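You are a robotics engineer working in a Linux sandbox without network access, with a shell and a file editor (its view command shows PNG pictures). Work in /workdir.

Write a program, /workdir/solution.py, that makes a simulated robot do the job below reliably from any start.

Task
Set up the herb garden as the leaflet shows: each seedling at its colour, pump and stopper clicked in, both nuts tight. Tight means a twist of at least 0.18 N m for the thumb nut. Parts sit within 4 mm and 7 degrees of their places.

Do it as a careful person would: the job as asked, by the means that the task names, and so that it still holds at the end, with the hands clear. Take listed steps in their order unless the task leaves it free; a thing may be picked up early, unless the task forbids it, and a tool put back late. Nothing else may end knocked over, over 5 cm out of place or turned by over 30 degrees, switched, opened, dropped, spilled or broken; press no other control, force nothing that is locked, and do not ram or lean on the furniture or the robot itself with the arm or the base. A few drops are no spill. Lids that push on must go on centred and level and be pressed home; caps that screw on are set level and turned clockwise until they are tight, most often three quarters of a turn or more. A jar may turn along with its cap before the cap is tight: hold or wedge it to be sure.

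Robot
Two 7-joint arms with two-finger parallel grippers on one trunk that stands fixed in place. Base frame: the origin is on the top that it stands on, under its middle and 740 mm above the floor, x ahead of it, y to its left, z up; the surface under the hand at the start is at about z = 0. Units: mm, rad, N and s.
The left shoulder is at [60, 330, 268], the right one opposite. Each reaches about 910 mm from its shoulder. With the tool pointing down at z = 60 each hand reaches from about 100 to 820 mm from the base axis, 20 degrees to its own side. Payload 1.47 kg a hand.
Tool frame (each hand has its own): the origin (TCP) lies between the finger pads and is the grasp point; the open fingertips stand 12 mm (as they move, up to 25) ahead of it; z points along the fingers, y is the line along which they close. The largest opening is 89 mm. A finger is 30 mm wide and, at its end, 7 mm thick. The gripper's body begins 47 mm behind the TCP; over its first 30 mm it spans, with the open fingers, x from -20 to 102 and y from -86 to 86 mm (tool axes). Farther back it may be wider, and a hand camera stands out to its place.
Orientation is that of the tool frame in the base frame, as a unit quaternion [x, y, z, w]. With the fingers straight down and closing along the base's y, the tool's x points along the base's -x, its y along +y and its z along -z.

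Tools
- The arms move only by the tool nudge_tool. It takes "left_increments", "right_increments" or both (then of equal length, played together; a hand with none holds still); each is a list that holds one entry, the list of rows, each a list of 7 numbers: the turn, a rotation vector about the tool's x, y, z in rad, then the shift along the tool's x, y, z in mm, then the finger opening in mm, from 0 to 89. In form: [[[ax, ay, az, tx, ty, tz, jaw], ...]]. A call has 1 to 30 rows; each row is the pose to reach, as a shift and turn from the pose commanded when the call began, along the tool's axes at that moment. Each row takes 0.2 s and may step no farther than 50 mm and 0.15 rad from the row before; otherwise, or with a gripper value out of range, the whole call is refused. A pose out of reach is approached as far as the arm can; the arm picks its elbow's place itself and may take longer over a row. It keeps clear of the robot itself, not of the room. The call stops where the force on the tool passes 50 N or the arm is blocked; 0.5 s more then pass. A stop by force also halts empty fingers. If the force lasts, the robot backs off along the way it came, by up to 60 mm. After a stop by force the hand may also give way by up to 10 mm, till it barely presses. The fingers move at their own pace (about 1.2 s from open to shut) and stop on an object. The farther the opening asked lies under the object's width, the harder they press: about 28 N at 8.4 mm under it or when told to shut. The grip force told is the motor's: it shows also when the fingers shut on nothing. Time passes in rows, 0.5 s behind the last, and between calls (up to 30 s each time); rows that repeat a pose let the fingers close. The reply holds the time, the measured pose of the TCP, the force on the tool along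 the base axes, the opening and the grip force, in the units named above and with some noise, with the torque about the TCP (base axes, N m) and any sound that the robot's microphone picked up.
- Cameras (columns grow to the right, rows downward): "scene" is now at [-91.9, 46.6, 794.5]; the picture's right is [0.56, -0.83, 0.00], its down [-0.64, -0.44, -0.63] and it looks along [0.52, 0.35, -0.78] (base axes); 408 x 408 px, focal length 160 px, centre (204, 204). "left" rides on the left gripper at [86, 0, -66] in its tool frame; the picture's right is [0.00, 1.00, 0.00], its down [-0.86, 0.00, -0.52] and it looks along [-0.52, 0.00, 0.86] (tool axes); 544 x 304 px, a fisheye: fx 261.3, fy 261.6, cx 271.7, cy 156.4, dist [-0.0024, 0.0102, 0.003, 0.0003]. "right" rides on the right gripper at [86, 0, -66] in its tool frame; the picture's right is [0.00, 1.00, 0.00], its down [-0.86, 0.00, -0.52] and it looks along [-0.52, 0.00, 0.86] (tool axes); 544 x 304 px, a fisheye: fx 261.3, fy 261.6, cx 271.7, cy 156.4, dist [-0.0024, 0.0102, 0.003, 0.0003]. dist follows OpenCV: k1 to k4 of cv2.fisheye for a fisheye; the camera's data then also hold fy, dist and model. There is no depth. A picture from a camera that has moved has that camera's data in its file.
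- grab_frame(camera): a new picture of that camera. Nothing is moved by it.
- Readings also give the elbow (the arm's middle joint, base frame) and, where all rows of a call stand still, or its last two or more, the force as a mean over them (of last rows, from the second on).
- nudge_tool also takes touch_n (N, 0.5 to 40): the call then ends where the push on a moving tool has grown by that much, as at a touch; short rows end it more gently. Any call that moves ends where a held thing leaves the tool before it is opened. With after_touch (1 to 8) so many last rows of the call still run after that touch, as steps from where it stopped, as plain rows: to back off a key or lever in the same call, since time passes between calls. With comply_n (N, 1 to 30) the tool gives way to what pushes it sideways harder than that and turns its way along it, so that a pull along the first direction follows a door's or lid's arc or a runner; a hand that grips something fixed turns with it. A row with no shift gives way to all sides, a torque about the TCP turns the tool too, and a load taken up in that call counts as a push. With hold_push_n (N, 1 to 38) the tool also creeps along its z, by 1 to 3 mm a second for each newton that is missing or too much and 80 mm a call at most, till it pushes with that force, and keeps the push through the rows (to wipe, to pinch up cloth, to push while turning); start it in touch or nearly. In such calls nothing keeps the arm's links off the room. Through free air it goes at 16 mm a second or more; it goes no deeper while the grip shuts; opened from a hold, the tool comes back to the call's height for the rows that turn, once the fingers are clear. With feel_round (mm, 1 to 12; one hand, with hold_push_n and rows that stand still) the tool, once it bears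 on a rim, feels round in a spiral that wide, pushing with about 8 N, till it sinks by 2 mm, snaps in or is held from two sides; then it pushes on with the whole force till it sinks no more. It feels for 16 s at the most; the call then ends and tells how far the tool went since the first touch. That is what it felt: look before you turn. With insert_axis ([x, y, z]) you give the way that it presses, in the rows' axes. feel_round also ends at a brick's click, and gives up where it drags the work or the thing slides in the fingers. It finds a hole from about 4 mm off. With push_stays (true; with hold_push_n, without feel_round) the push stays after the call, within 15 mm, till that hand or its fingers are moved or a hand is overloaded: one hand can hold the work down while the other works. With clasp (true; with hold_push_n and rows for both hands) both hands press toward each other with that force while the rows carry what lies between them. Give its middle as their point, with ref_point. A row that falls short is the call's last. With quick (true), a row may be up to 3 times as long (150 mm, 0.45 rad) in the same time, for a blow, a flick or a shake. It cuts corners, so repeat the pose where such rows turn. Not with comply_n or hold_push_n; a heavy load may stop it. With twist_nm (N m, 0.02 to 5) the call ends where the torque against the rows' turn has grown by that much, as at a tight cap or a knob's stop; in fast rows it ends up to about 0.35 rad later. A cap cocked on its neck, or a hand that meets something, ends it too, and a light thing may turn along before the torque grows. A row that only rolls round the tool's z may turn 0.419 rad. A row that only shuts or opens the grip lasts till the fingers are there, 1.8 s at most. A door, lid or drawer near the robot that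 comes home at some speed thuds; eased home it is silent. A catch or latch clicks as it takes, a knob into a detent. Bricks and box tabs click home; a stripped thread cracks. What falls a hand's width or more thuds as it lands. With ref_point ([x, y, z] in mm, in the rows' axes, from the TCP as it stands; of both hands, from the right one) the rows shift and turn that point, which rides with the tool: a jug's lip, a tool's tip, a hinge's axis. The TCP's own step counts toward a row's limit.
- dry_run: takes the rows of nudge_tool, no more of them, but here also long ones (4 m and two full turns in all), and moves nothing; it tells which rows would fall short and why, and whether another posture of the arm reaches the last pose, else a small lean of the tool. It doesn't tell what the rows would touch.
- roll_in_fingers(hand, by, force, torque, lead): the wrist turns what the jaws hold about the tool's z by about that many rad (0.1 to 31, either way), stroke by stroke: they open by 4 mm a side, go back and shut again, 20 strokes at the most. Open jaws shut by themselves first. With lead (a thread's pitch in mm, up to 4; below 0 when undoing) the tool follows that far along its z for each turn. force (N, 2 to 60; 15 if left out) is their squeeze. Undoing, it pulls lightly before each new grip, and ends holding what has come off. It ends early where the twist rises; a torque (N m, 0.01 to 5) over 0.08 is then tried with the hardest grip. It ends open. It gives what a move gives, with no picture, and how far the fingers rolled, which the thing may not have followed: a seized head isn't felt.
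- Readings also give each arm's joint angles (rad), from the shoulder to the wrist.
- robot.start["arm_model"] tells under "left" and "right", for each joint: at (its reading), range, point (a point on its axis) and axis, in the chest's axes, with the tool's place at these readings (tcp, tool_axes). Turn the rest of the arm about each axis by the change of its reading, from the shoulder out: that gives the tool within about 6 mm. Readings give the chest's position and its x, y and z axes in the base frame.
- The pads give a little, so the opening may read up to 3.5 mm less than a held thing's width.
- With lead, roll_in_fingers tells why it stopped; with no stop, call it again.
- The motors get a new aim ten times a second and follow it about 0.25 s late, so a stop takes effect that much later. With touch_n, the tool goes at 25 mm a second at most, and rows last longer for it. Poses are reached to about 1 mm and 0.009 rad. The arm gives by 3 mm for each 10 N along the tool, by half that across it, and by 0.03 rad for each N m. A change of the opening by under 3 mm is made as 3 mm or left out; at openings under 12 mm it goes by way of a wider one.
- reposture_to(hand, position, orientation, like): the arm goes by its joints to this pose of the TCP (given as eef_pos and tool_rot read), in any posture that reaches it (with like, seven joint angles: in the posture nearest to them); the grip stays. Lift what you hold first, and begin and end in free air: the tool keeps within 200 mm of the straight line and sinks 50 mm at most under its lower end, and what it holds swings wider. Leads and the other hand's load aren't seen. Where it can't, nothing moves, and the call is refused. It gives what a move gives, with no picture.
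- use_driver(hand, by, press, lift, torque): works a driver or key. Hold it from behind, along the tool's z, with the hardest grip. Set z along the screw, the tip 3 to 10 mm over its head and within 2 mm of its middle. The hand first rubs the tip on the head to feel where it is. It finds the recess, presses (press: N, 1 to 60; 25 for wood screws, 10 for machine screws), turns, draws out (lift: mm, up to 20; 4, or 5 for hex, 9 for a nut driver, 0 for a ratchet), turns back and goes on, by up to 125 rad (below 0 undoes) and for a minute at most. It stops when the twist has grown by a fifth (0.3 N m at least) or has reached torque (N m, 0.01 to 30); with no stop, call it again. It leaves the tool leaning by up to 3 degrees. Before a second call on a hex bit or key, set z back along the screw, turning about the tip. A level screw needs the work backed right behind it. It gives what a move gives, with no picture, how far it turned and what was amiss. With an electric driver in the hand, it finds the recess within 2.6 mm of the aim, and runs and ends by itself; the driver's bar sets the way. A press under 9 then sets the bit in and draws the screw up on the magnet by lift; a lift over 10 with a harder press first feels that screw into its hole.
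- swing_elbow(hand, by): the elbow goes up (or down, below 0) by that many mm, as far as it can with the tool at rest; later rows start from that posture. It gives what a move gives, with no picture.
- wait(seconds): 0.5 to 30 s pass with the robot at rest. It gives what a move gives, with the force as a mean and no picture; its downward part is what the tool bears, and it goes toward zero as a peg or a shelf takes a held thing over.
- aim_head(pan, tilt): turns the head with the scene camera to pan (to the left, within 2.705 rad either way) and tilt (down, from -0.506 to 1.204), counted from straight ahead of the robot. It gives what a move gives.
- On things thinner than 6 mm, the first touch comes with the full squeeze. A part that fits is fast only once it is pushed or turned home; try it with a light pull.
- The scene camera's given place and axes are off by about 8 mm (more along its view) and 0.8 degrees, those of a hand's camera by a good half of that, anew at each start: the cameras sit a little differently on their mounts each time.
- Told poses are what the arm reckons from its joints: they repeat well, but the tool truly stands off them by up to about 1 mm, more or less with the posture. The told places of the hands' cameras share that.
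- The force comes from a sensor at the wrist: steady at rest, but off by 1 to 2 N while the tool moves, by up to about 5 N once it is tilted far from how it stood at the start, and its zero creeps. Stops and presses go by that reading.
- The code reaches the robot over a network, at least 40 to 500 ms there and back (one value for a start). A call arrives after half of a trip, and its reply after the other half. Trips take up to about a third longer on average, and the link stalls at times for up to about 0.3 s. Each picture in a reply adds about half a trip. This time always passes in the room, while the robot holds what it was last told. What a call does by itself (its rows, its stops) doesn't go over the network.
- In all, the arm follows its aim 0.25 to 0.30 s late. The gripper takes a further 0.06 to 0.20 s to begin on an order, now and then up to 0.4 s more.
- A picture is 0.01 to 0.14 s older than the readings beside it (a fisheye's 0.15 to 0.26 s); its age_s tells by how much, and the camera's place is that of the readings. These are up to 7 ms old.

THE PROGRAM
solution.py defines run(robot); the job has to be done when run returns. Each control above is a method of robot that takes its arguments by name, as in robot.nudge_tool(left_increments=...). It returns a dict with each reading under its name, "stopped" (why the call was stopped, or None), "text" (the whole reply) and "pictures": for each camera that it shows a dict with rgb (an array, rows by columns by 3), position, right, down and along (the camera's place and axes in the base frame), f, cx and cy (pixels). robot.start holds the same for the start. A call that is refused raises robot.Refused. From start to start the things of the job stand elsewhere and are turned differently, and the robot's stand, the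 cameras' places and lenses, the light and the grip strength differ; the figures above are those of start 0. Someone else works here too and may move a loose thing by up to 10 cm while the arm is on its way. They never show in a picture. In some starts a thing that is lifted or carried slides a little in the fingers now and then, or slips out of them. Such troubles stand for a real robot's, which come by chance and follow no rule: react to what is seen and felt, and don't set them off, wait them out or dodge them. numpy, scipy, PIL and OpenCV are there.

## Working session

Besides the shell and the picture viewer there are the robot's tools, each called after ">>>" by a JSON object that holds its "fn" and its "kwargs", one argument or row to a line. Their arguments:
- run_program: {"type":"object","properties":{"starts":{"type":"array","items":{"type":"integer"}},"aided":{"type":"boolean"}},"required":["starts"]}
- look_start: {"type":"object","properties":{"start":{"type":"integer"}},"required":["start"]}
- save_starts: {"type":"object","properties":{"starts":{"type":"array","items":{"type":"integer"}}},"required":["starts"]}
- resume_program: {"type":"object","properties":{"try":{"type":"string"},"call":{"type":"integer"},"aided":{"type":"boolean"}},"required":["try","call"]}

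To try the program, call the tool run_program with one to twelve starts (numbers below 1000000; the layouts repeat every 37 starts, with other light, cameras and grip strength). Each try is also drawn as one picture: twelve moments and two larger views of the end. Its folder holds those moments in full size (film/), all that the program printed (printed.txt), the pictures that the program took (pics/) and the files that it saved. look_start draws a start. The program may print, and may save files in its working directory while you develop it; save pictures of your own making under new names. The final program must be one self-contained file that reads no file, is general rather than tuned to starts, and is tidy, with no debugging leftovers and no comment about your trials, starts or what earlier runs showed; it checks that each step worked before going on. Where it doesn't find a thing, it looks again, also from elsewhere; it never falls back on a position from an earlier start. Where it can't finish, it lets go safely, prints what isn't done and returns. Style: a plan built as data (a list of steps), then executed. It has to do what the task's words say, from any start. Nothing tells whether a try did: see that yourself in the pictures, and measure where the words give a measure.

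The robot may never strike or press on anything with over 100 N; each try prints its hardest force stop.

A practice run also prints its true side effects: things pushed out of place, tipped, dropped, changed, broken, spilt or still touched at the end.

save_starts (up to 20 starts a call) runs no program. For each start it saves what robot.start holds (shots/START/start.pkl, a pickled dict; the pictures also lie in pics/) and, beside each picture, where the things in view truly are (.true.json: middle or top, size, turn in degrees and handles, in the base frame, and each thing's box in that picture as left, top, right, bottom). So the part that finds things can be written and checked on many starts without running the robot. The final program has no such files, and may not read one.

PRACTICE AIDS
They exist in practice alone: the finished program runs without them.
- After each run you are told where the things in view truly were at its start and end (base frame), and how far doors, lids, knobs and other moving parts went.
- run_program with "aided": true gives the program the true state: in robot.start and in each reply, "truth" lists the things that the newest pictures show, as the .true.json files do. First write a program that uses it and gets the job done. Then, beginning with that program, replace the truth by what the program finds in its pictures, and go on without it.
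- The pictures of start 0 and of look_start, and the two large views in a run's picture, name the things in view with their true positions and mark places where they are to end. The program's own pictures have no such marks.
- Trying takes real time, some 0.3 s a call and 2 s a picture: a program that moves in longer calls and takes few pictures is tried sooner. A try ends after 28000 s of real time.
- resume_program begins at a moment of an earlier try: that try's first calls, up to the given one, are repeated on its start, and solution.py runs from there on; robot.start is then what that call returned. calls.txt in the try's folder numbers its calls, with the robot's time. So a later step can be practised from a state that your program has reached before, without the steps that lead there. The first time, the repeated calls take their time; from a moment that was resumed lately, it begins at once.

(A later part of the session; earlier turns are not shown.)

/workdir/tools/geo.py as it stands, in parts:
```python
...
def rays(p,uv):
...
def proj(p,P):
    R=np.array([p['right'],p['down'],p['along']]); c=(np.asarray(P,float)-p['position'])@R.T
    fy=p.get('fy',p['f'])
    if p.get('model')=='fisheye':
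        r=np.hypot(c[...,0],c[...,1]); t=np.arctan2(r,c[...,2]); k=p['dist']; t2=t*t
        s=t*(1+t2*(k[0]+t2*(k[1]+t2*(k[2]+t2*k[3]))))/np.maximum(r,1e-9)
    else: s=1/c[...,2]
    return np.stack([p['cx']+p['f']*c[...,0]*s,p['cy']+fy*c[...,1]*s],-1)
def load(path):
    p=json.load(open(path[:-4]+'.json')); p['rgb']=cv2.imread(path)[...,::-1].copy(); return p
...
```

View /workdir/pics/m.png

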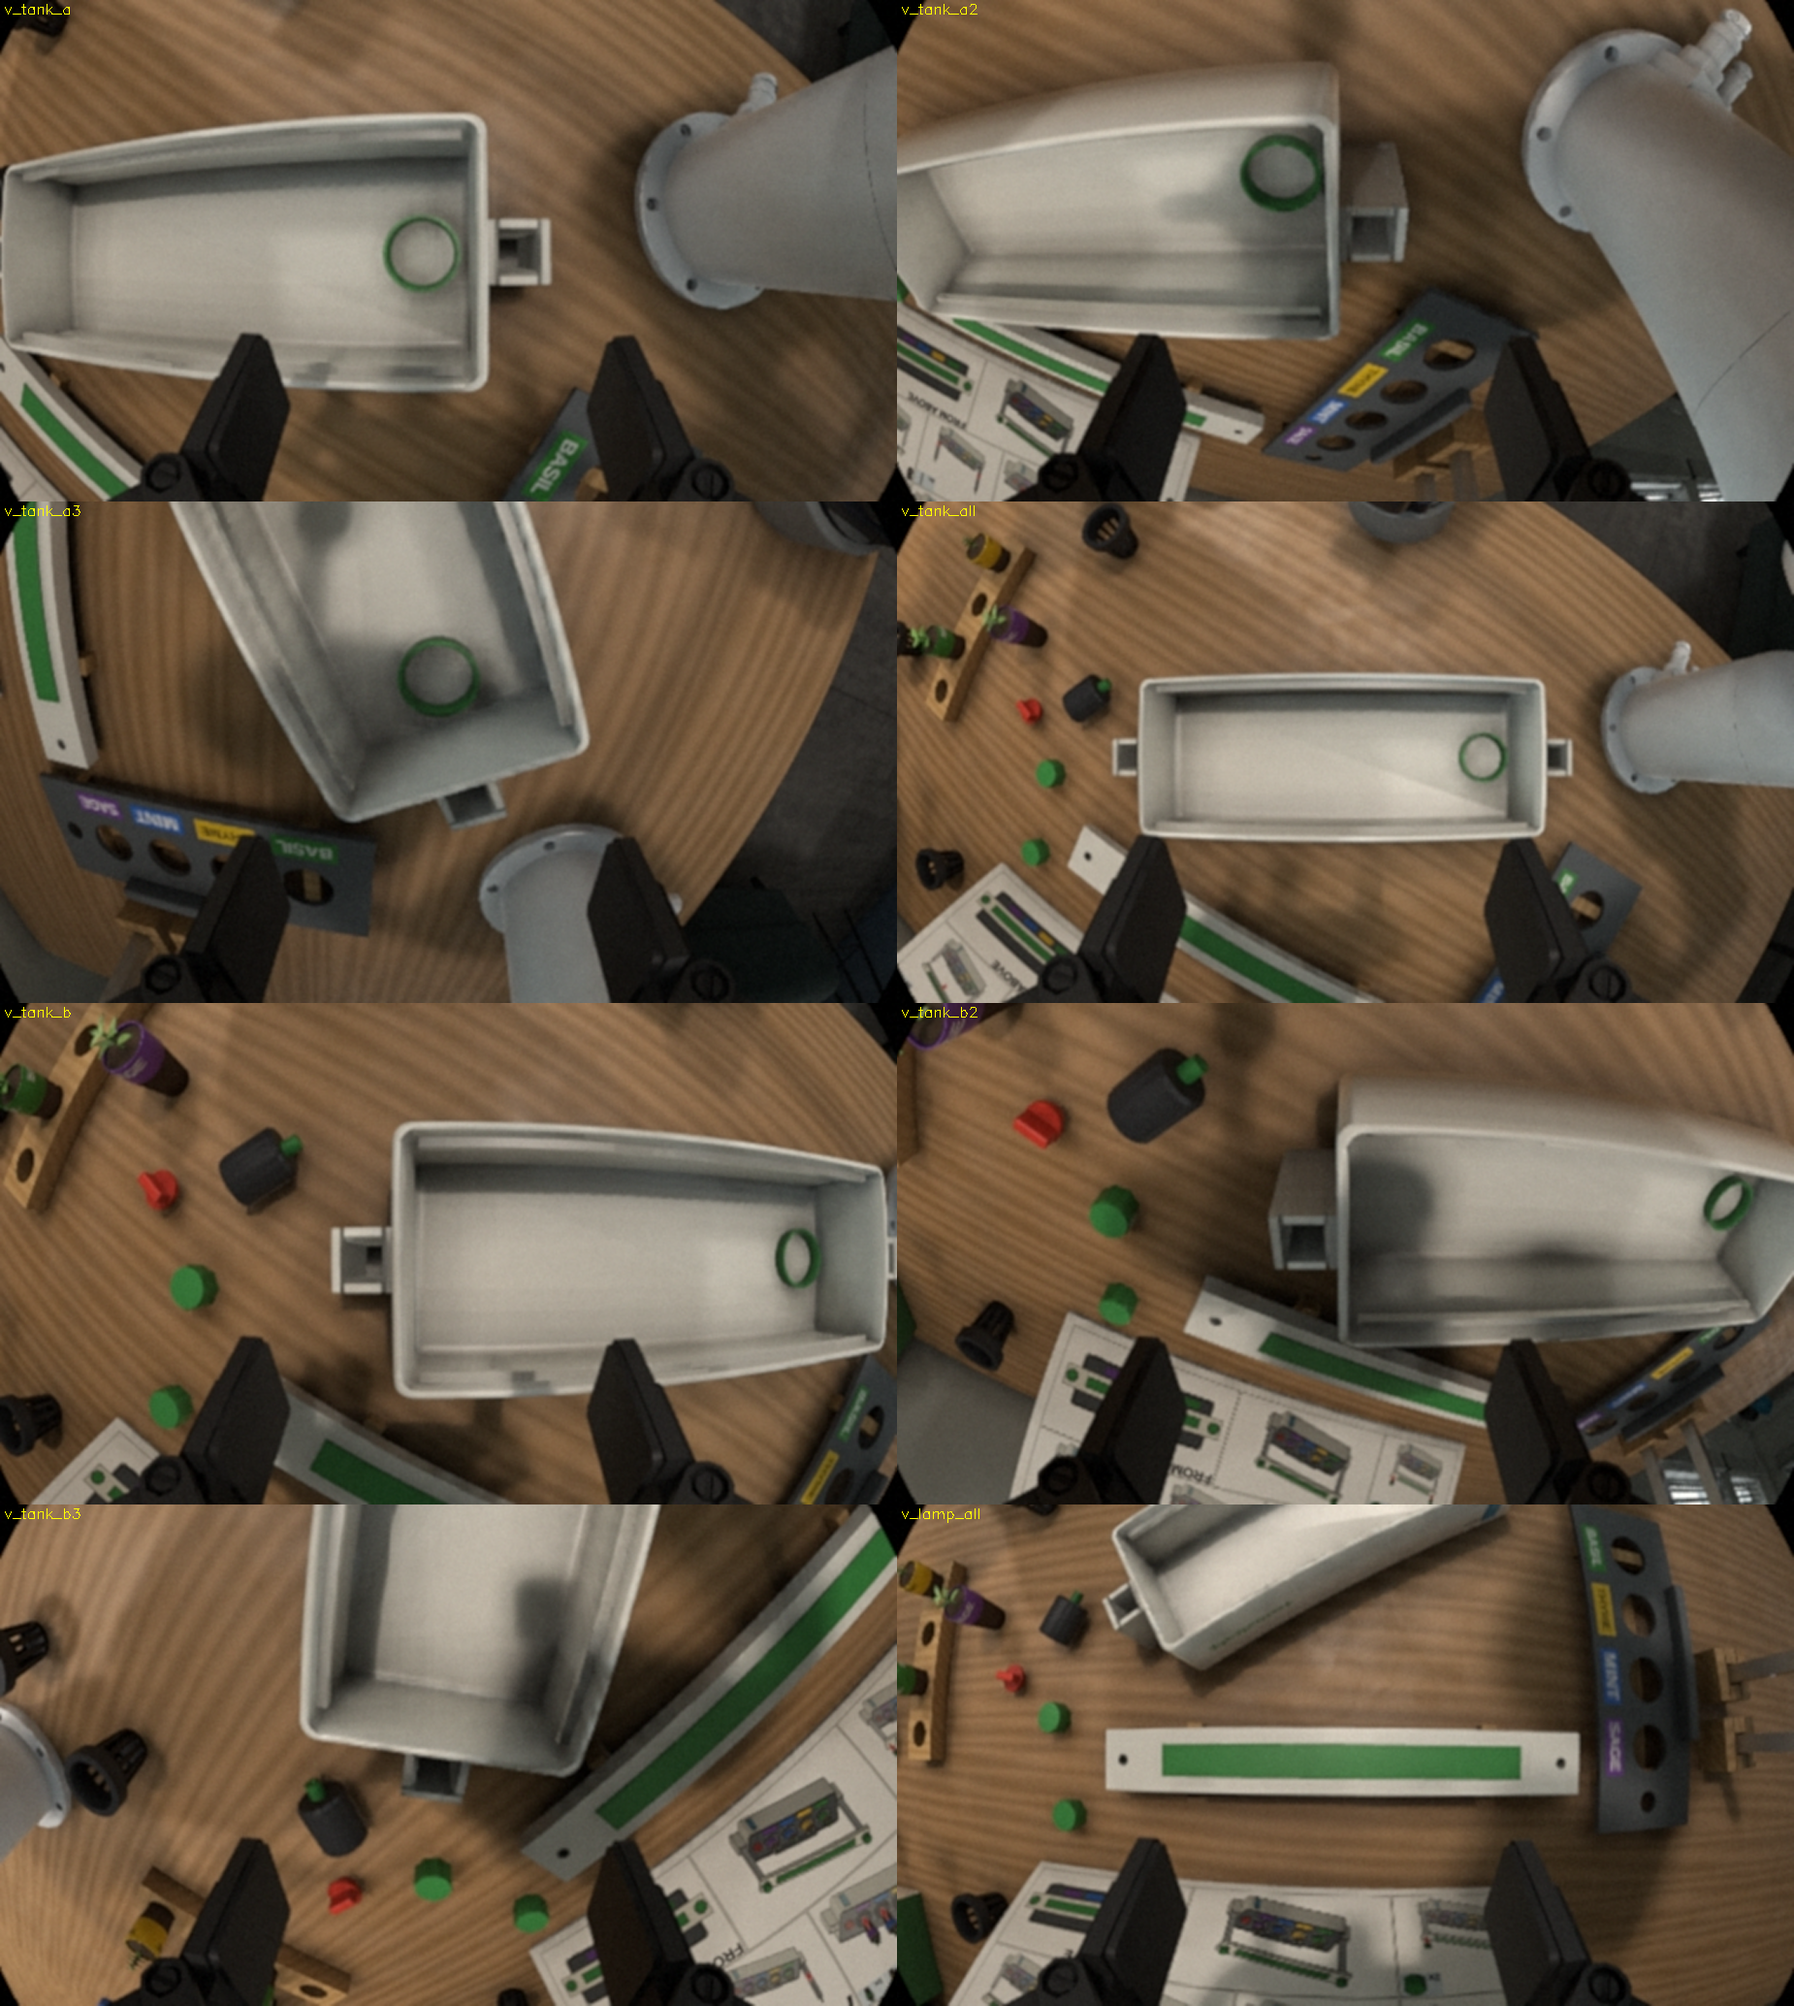

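View /workdir/pics/m2.png

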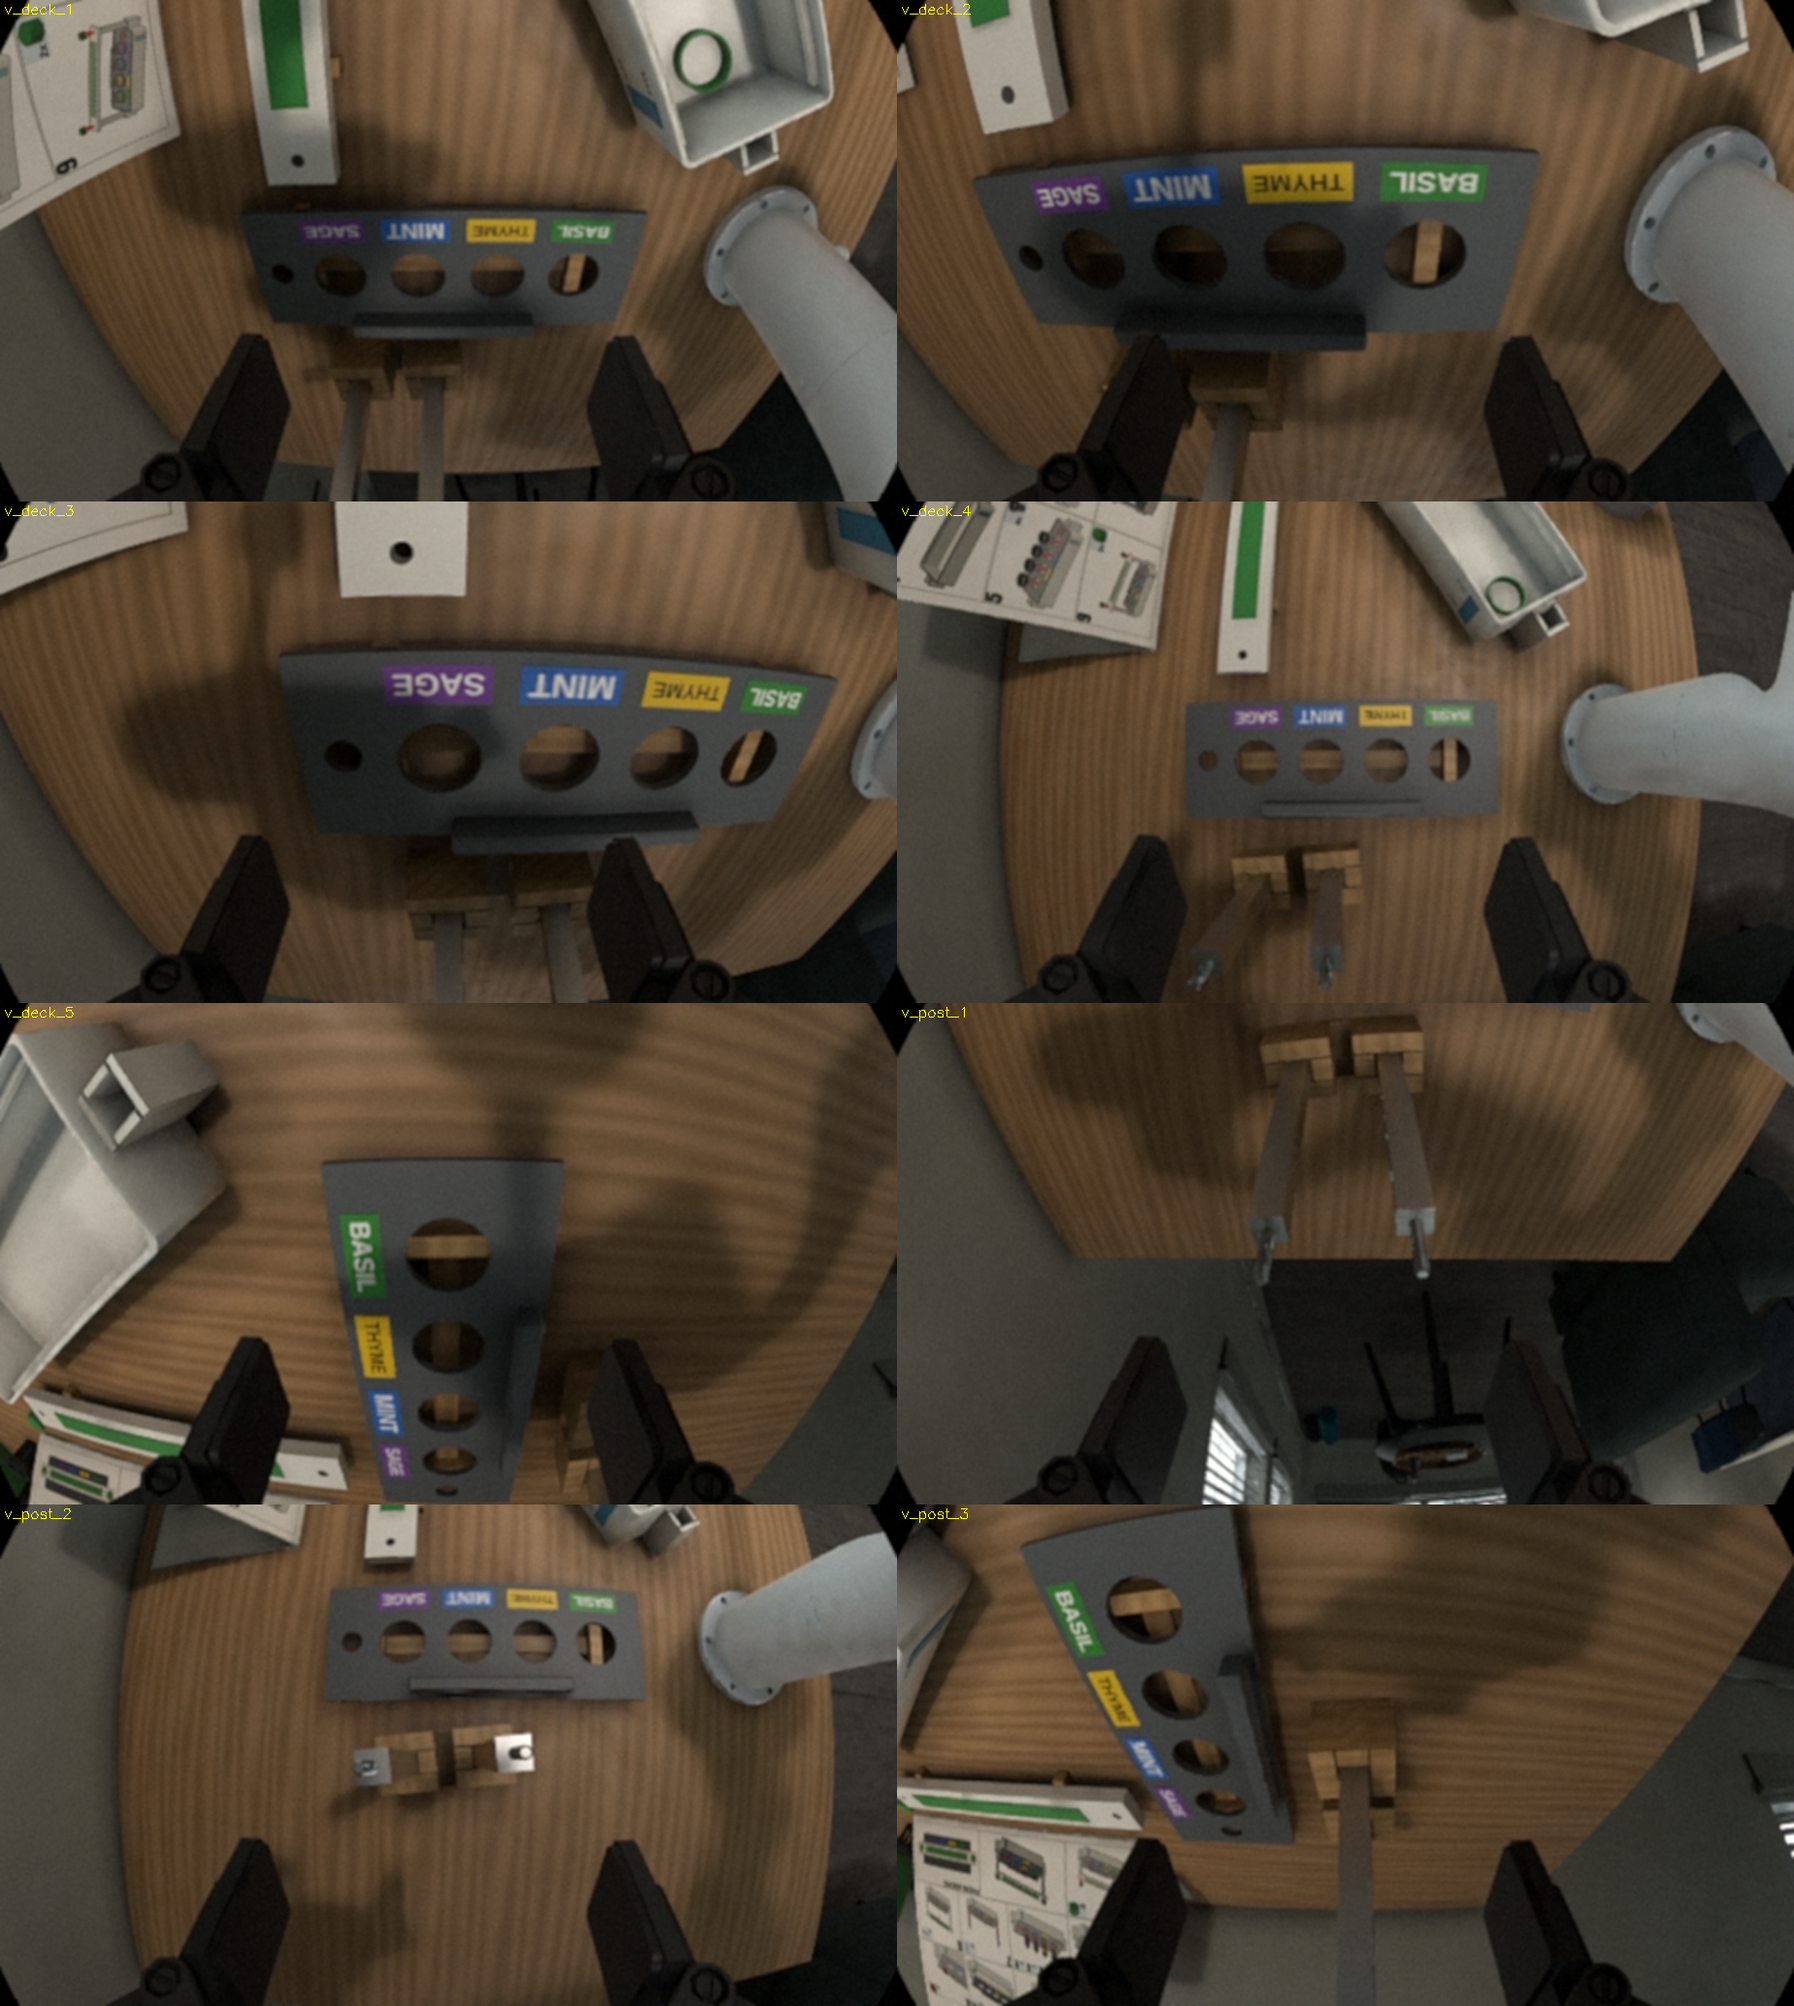

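View /workdir/pics/m3.png

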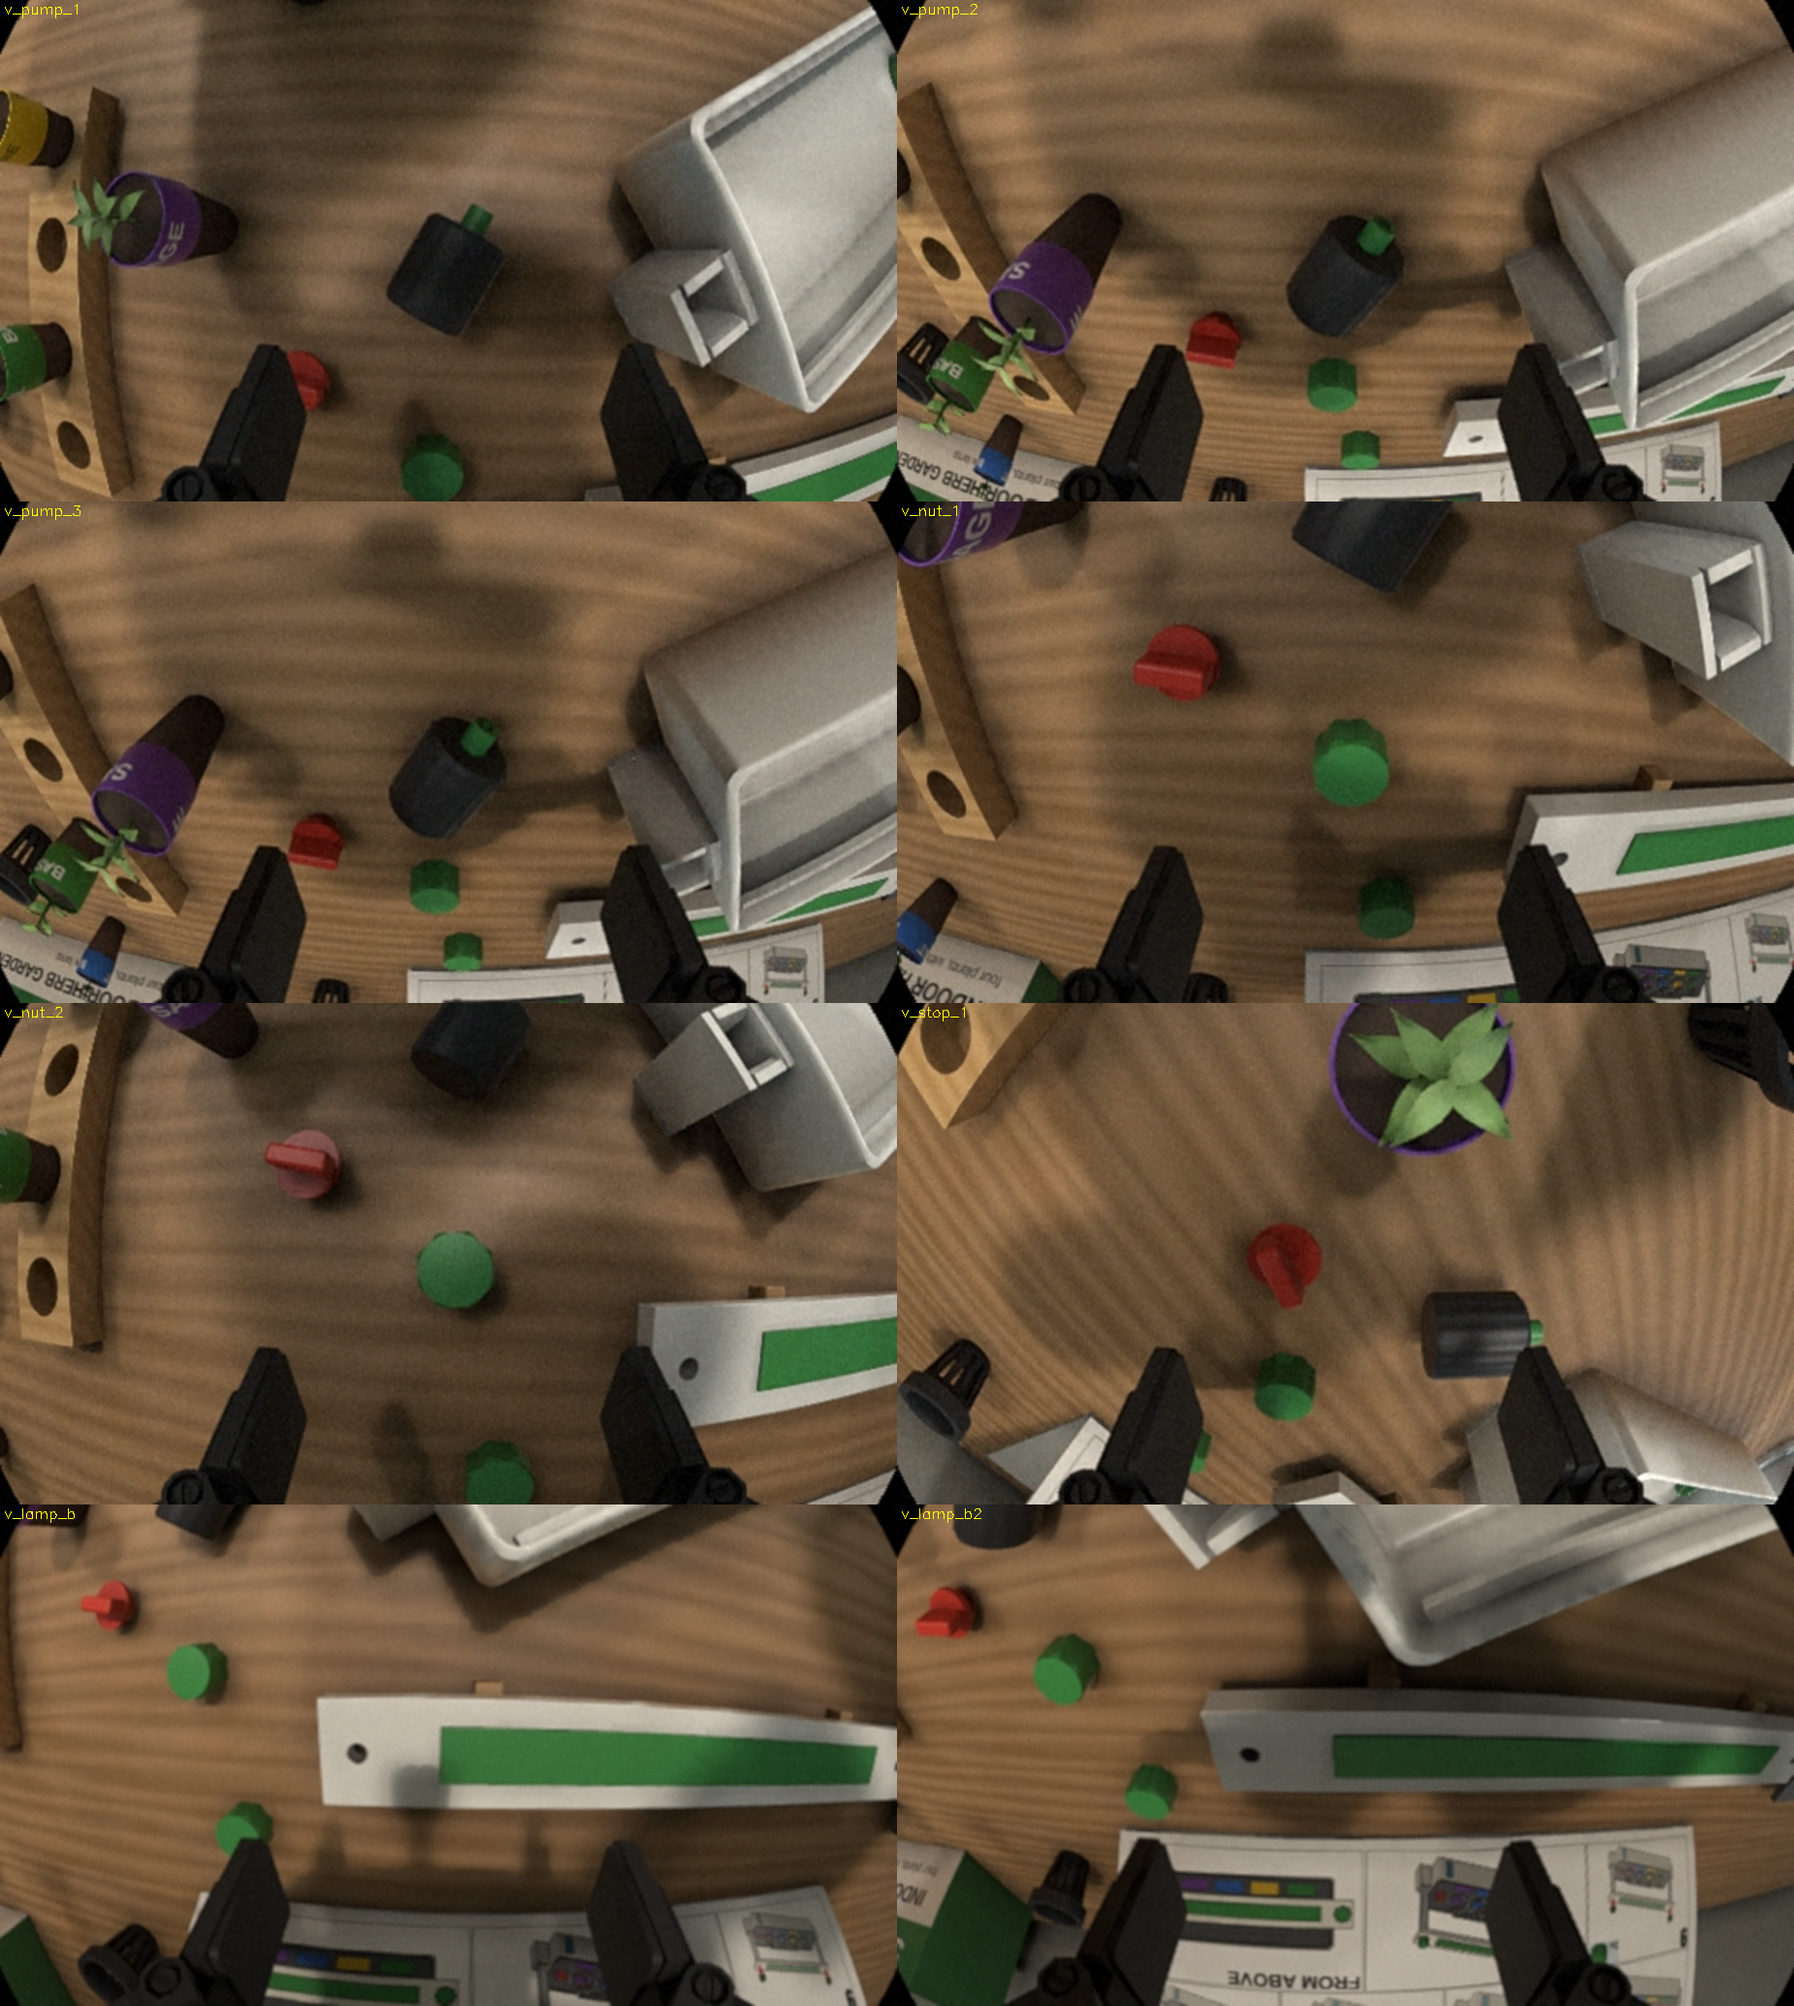

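View /workdir/pics/m4.png

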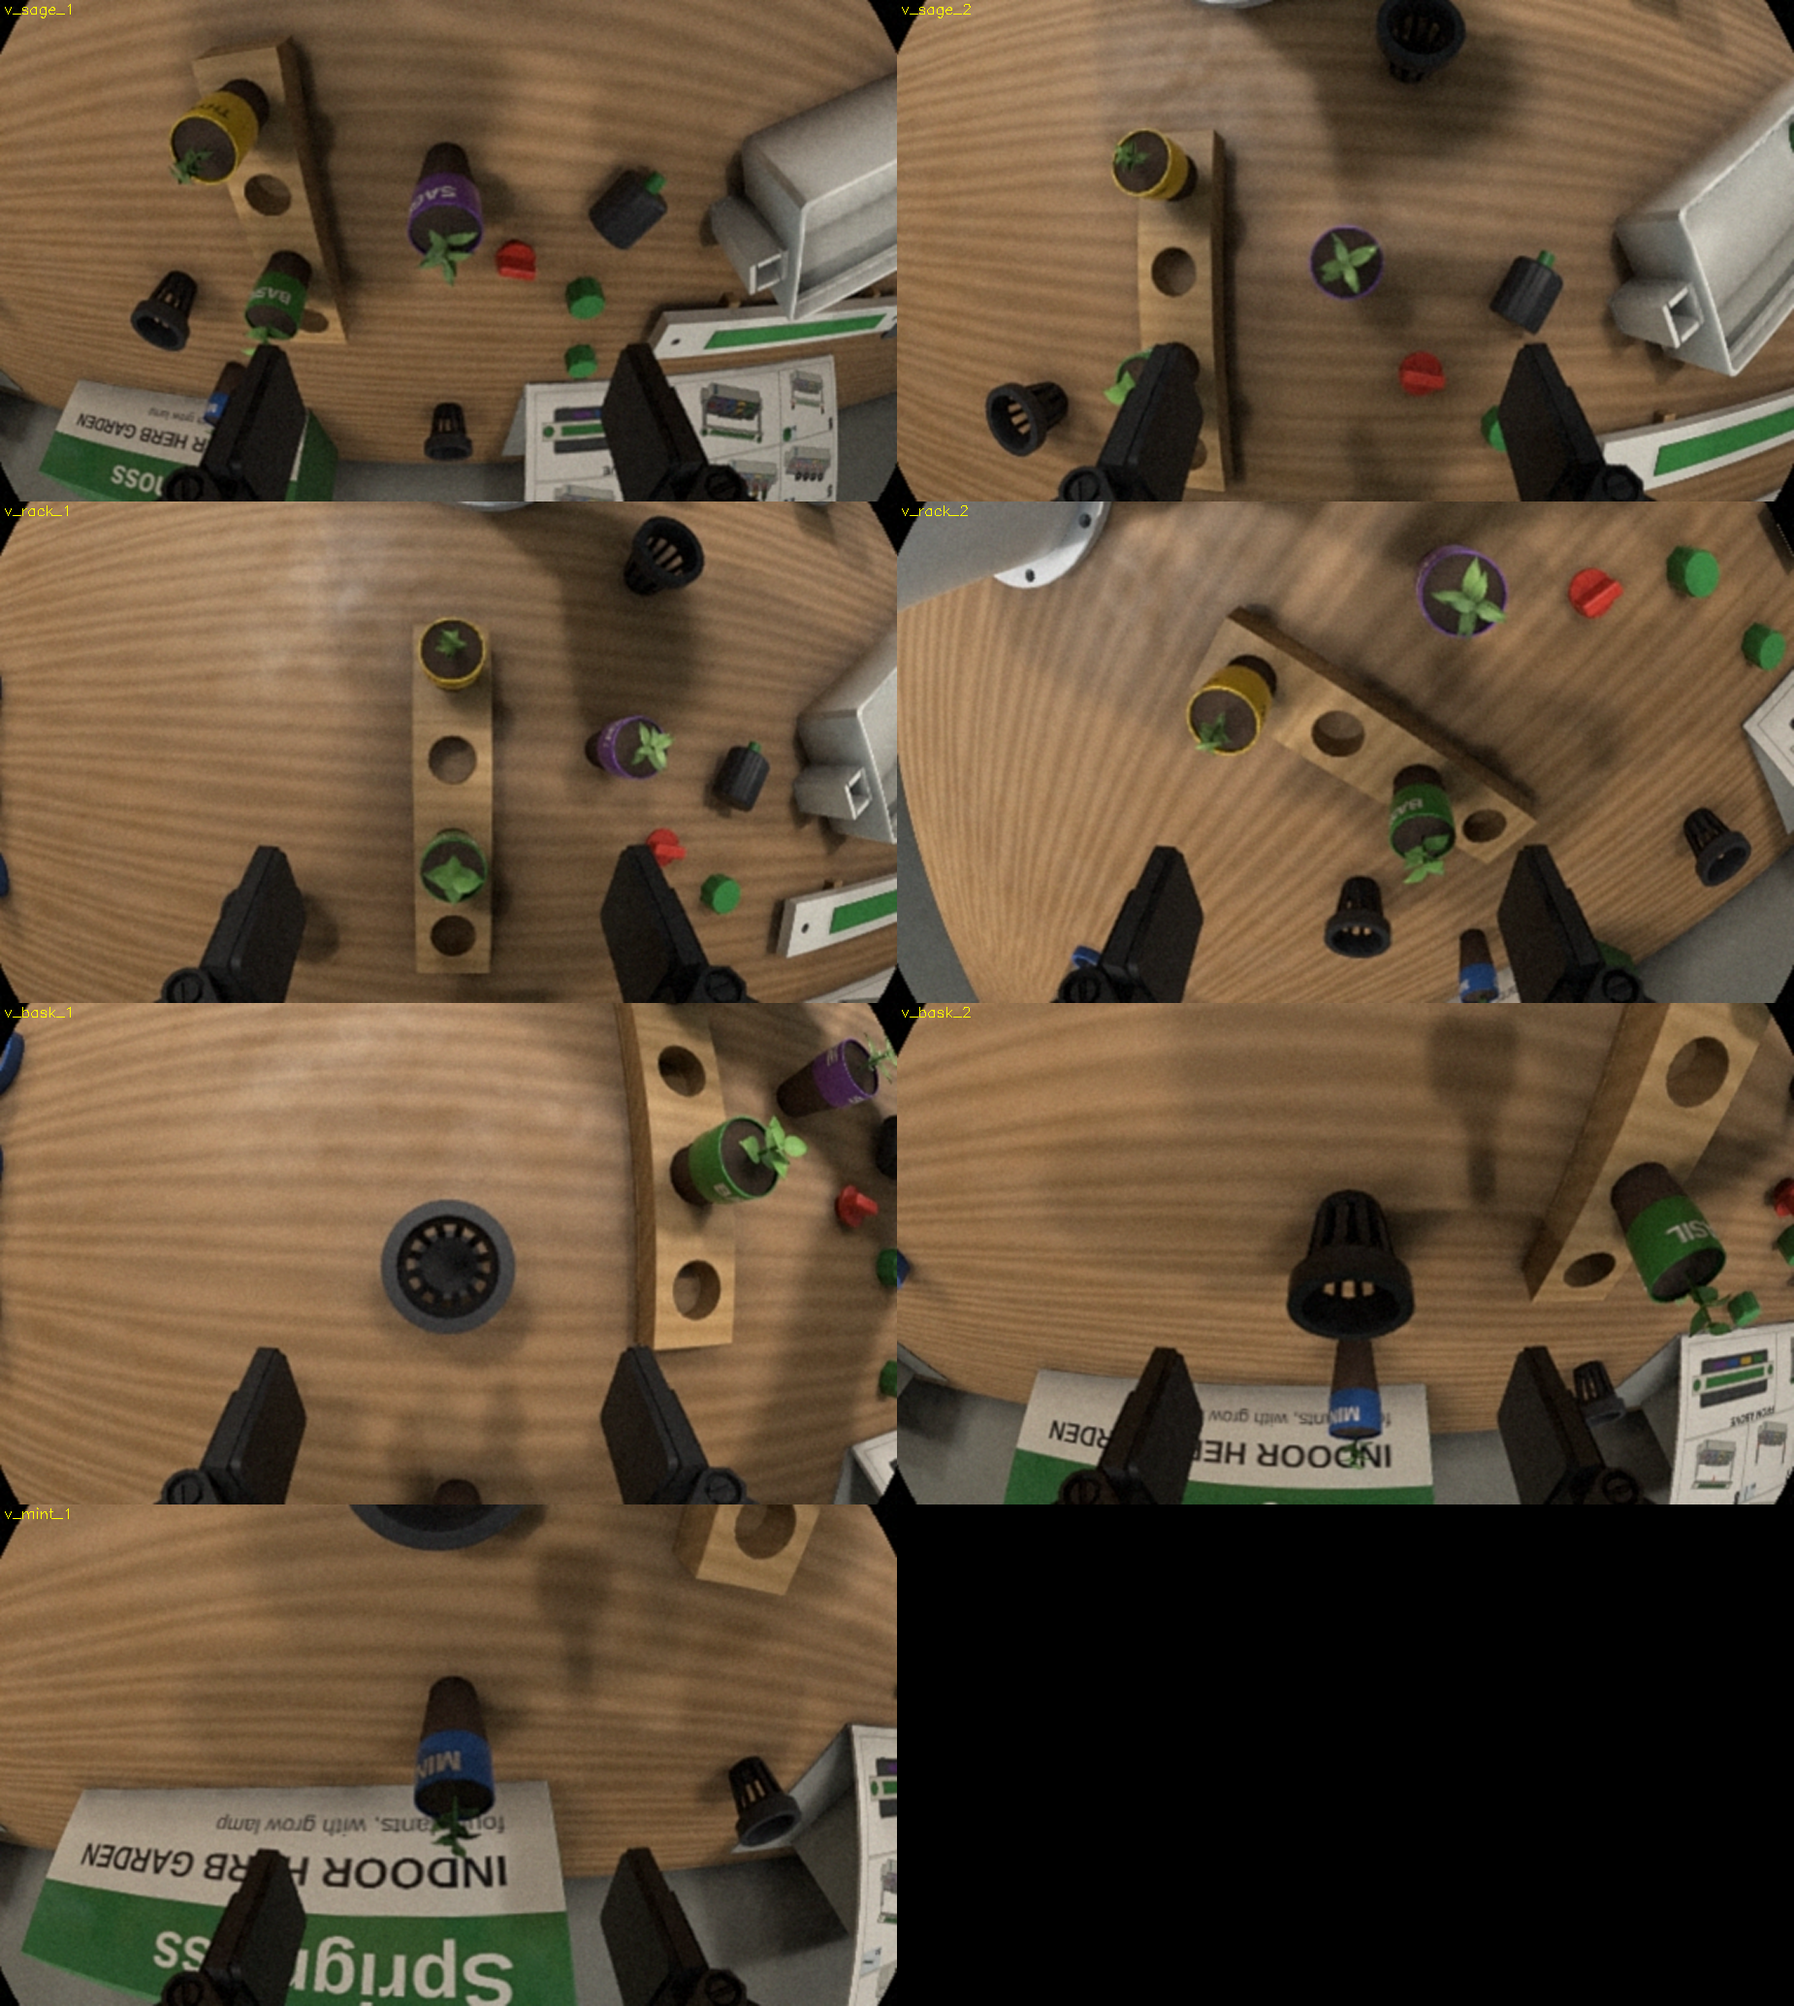

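```bash
cd /workdir; cat >> tools/geo.py <<'E'
def ortho(p,o,ex,ey,xr,yr,res=0.25,grid=10):
    xs=np.arange(xr[0],xr[1],res); ys=np.arange(yr[1],yr[0],-res)
    X,Y=np.meshgrid(xs,ys); P=np.asarray(o,float)+X[...,None]*np.asarray(ex)+Y[...,None]*np.asarray(ey)
    uv=proj(p,P).astype(np.float32)
    im=cv2.remap(np.ascontiguousarray(p['rgb'][...,::-1]),uv[...,0],uv[...,1],cv2.INTER_CUBIC)
    if grid:
        for x in np.arange(np.ceil(xr[0]/grid)*grid,xr[1],grid):
            c=int(round((x-xr[0])/res))
            for y in np.arange(np.ceil(yr[0]/grid)*grid,yr[1],grid):
                cv2.circle(im,(c,int(round((yr[1]-y)/res))),1,(0,0,255),-1)
            if x%(2*grid)==0: cv2.putText(im,f'{x:g}',(c-10,10),0,0.35,(0,255,255),1)
        for y in np.arange(np.ceil(yr[0]/grid)*grid,yr[1],grid):
            cv2.putText(im,f'{y:g}',(0,int(round((yr[1]-y)/res))+4),0,0.35,(0,255,255),1)
    return im
def frame(deg):
    a=np.radians(deg); return np.array([np.cos(a),np.sin(a),0]),np.array([-np.sin(a),np.cos(a),0])
E
cat > tools/ba.py <<'E'
import sys; sys.path.insert(0,'/workdir/tools')
from geo import *
import glob
from scipy.spatial.transform import Rotation as Rot
from scipy.optimize import least_squares
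def corr(p,c):
    R=np.array([p['right'],p['down'],p['along']]).T
    q=dict(p); q['position']=np.array(p['position'])+R@c[:3]; R2=R@Rot.from_rotvec(c[3:6]).as_matrix()
    q['right'],q['down'],q['along']=R2.T
    return q
def calib(ps):
    sift=cv2.SIFT_create(contrastThreshold=0.015); F=[]
    for p in ps:
        g=cv2.cvtColor(p['rgb'],cv2.COLOR_RGB2GRAY); k,d=sift.detectAndCompute(g,None)
        F.append((np.array([x.pt for x in k])-0.25,d))
    M=[]
    def epi(p,q,a,b):
        da,db=rays(p,a),rays(q,b); t=np.array(q['position'])-p['position']; t/=np.linalg.norm(t)
        n1=np.cross(t,da); n2=np.cross(t,db)
        return np.sum(n1*db,1)/np.sqrt(np.sum(n1**2,1)+np.sum(n2**2,1))*261
    for i in range(len(ps)):
        for j in range(i):
            if np.linalg.norm(np.array(ps[i]['position'])-ps[j]['position'])<30: continue
            m=cv2.BFMatcher().knnMatch(F[i][1],F[j][1],k=2); m=[a for a,b in m if a.distance<0.7*b.distance]
            if len(m)<8: continue
            a=F[i][0][[x.queryIdx for x in m]]; b=F[j][0][[x.trainIdx for x in m]]
            ok=(np.abs(epi(ps[i],ps[j],a,b))<8)&(np.linalg.norm(a-b,axis=1)>5)
            if ok.sum()>5: M.append((i,j,a[ok],b[ok]))
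    def res(c):
        qs=[corr(p,c) for p in ps]
        return np.concatenate([epi(qs[i],qs[j],a,b) for i,j,a,b in M])
    r=least_squares(res,np.zeros(6),loss='cauchy',f_scale=0.5,x_scale=[1,1,1,.003,.003,.003])
    print(len(r.fun),'med',np.median(np.abs(res(np.zeros(6)))),np.median(np.abs(r.fun)),r.x[:3].round(2),np.degrees(r.x[3:]).round(2))
    return r.x
if __name__=='__main__':
    d='runs/006_start3/'
    L=[f for f in sorted(glob.glob(d+'v_*.png')) if any(k in f for k in('tank','lamp','deck','post'))]
    R=[f for f in sorted(glob.glob(d+'v_*.png')) if f not in L]
    out={}
    for fs in (L,R):
        ps=[load(f) for f in fs]; c=calib(ps)
        for f,p in zip(fs,ps): out[f.split('v_')[1][:-4]]=corr(p,c)
    pickle.dump(out,open('dev/views006.pkl','wb'))
E
python3 tools/ba.py; python3 - <<'E'
import sys; sys.path.insert(0,'/workdir/tools')
from geo import *
V=pickle.load(open('dev/views006.pkl','rb'))
ex,ey=frame(120)
o=lambda z:[241,78,z]
a=[ortho(V['tank_a'],o(70),ex,ey,(90,190),(-65,65),0.2),ortho(V['tank_a'],o(8),ex,ey,(90,190),(-65,65),0.2),ortho(V['tank_b'],o(70),ex,ey,(-190,-90),(-65,65),0.2)]
cv2.imwrite('pics/m.png',np.hstack(a))
E
```

```text
1670 med 0.9363827725694299 0.31964875018619815 [ 3.16  1.35 -1.88] [-0.14  0.13 -0.34]
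353 med 0.8679729400690201 0.5946463433526392 [ 0.2  -1.34 -2.65] [-0.18 -0.26  0.16]
```

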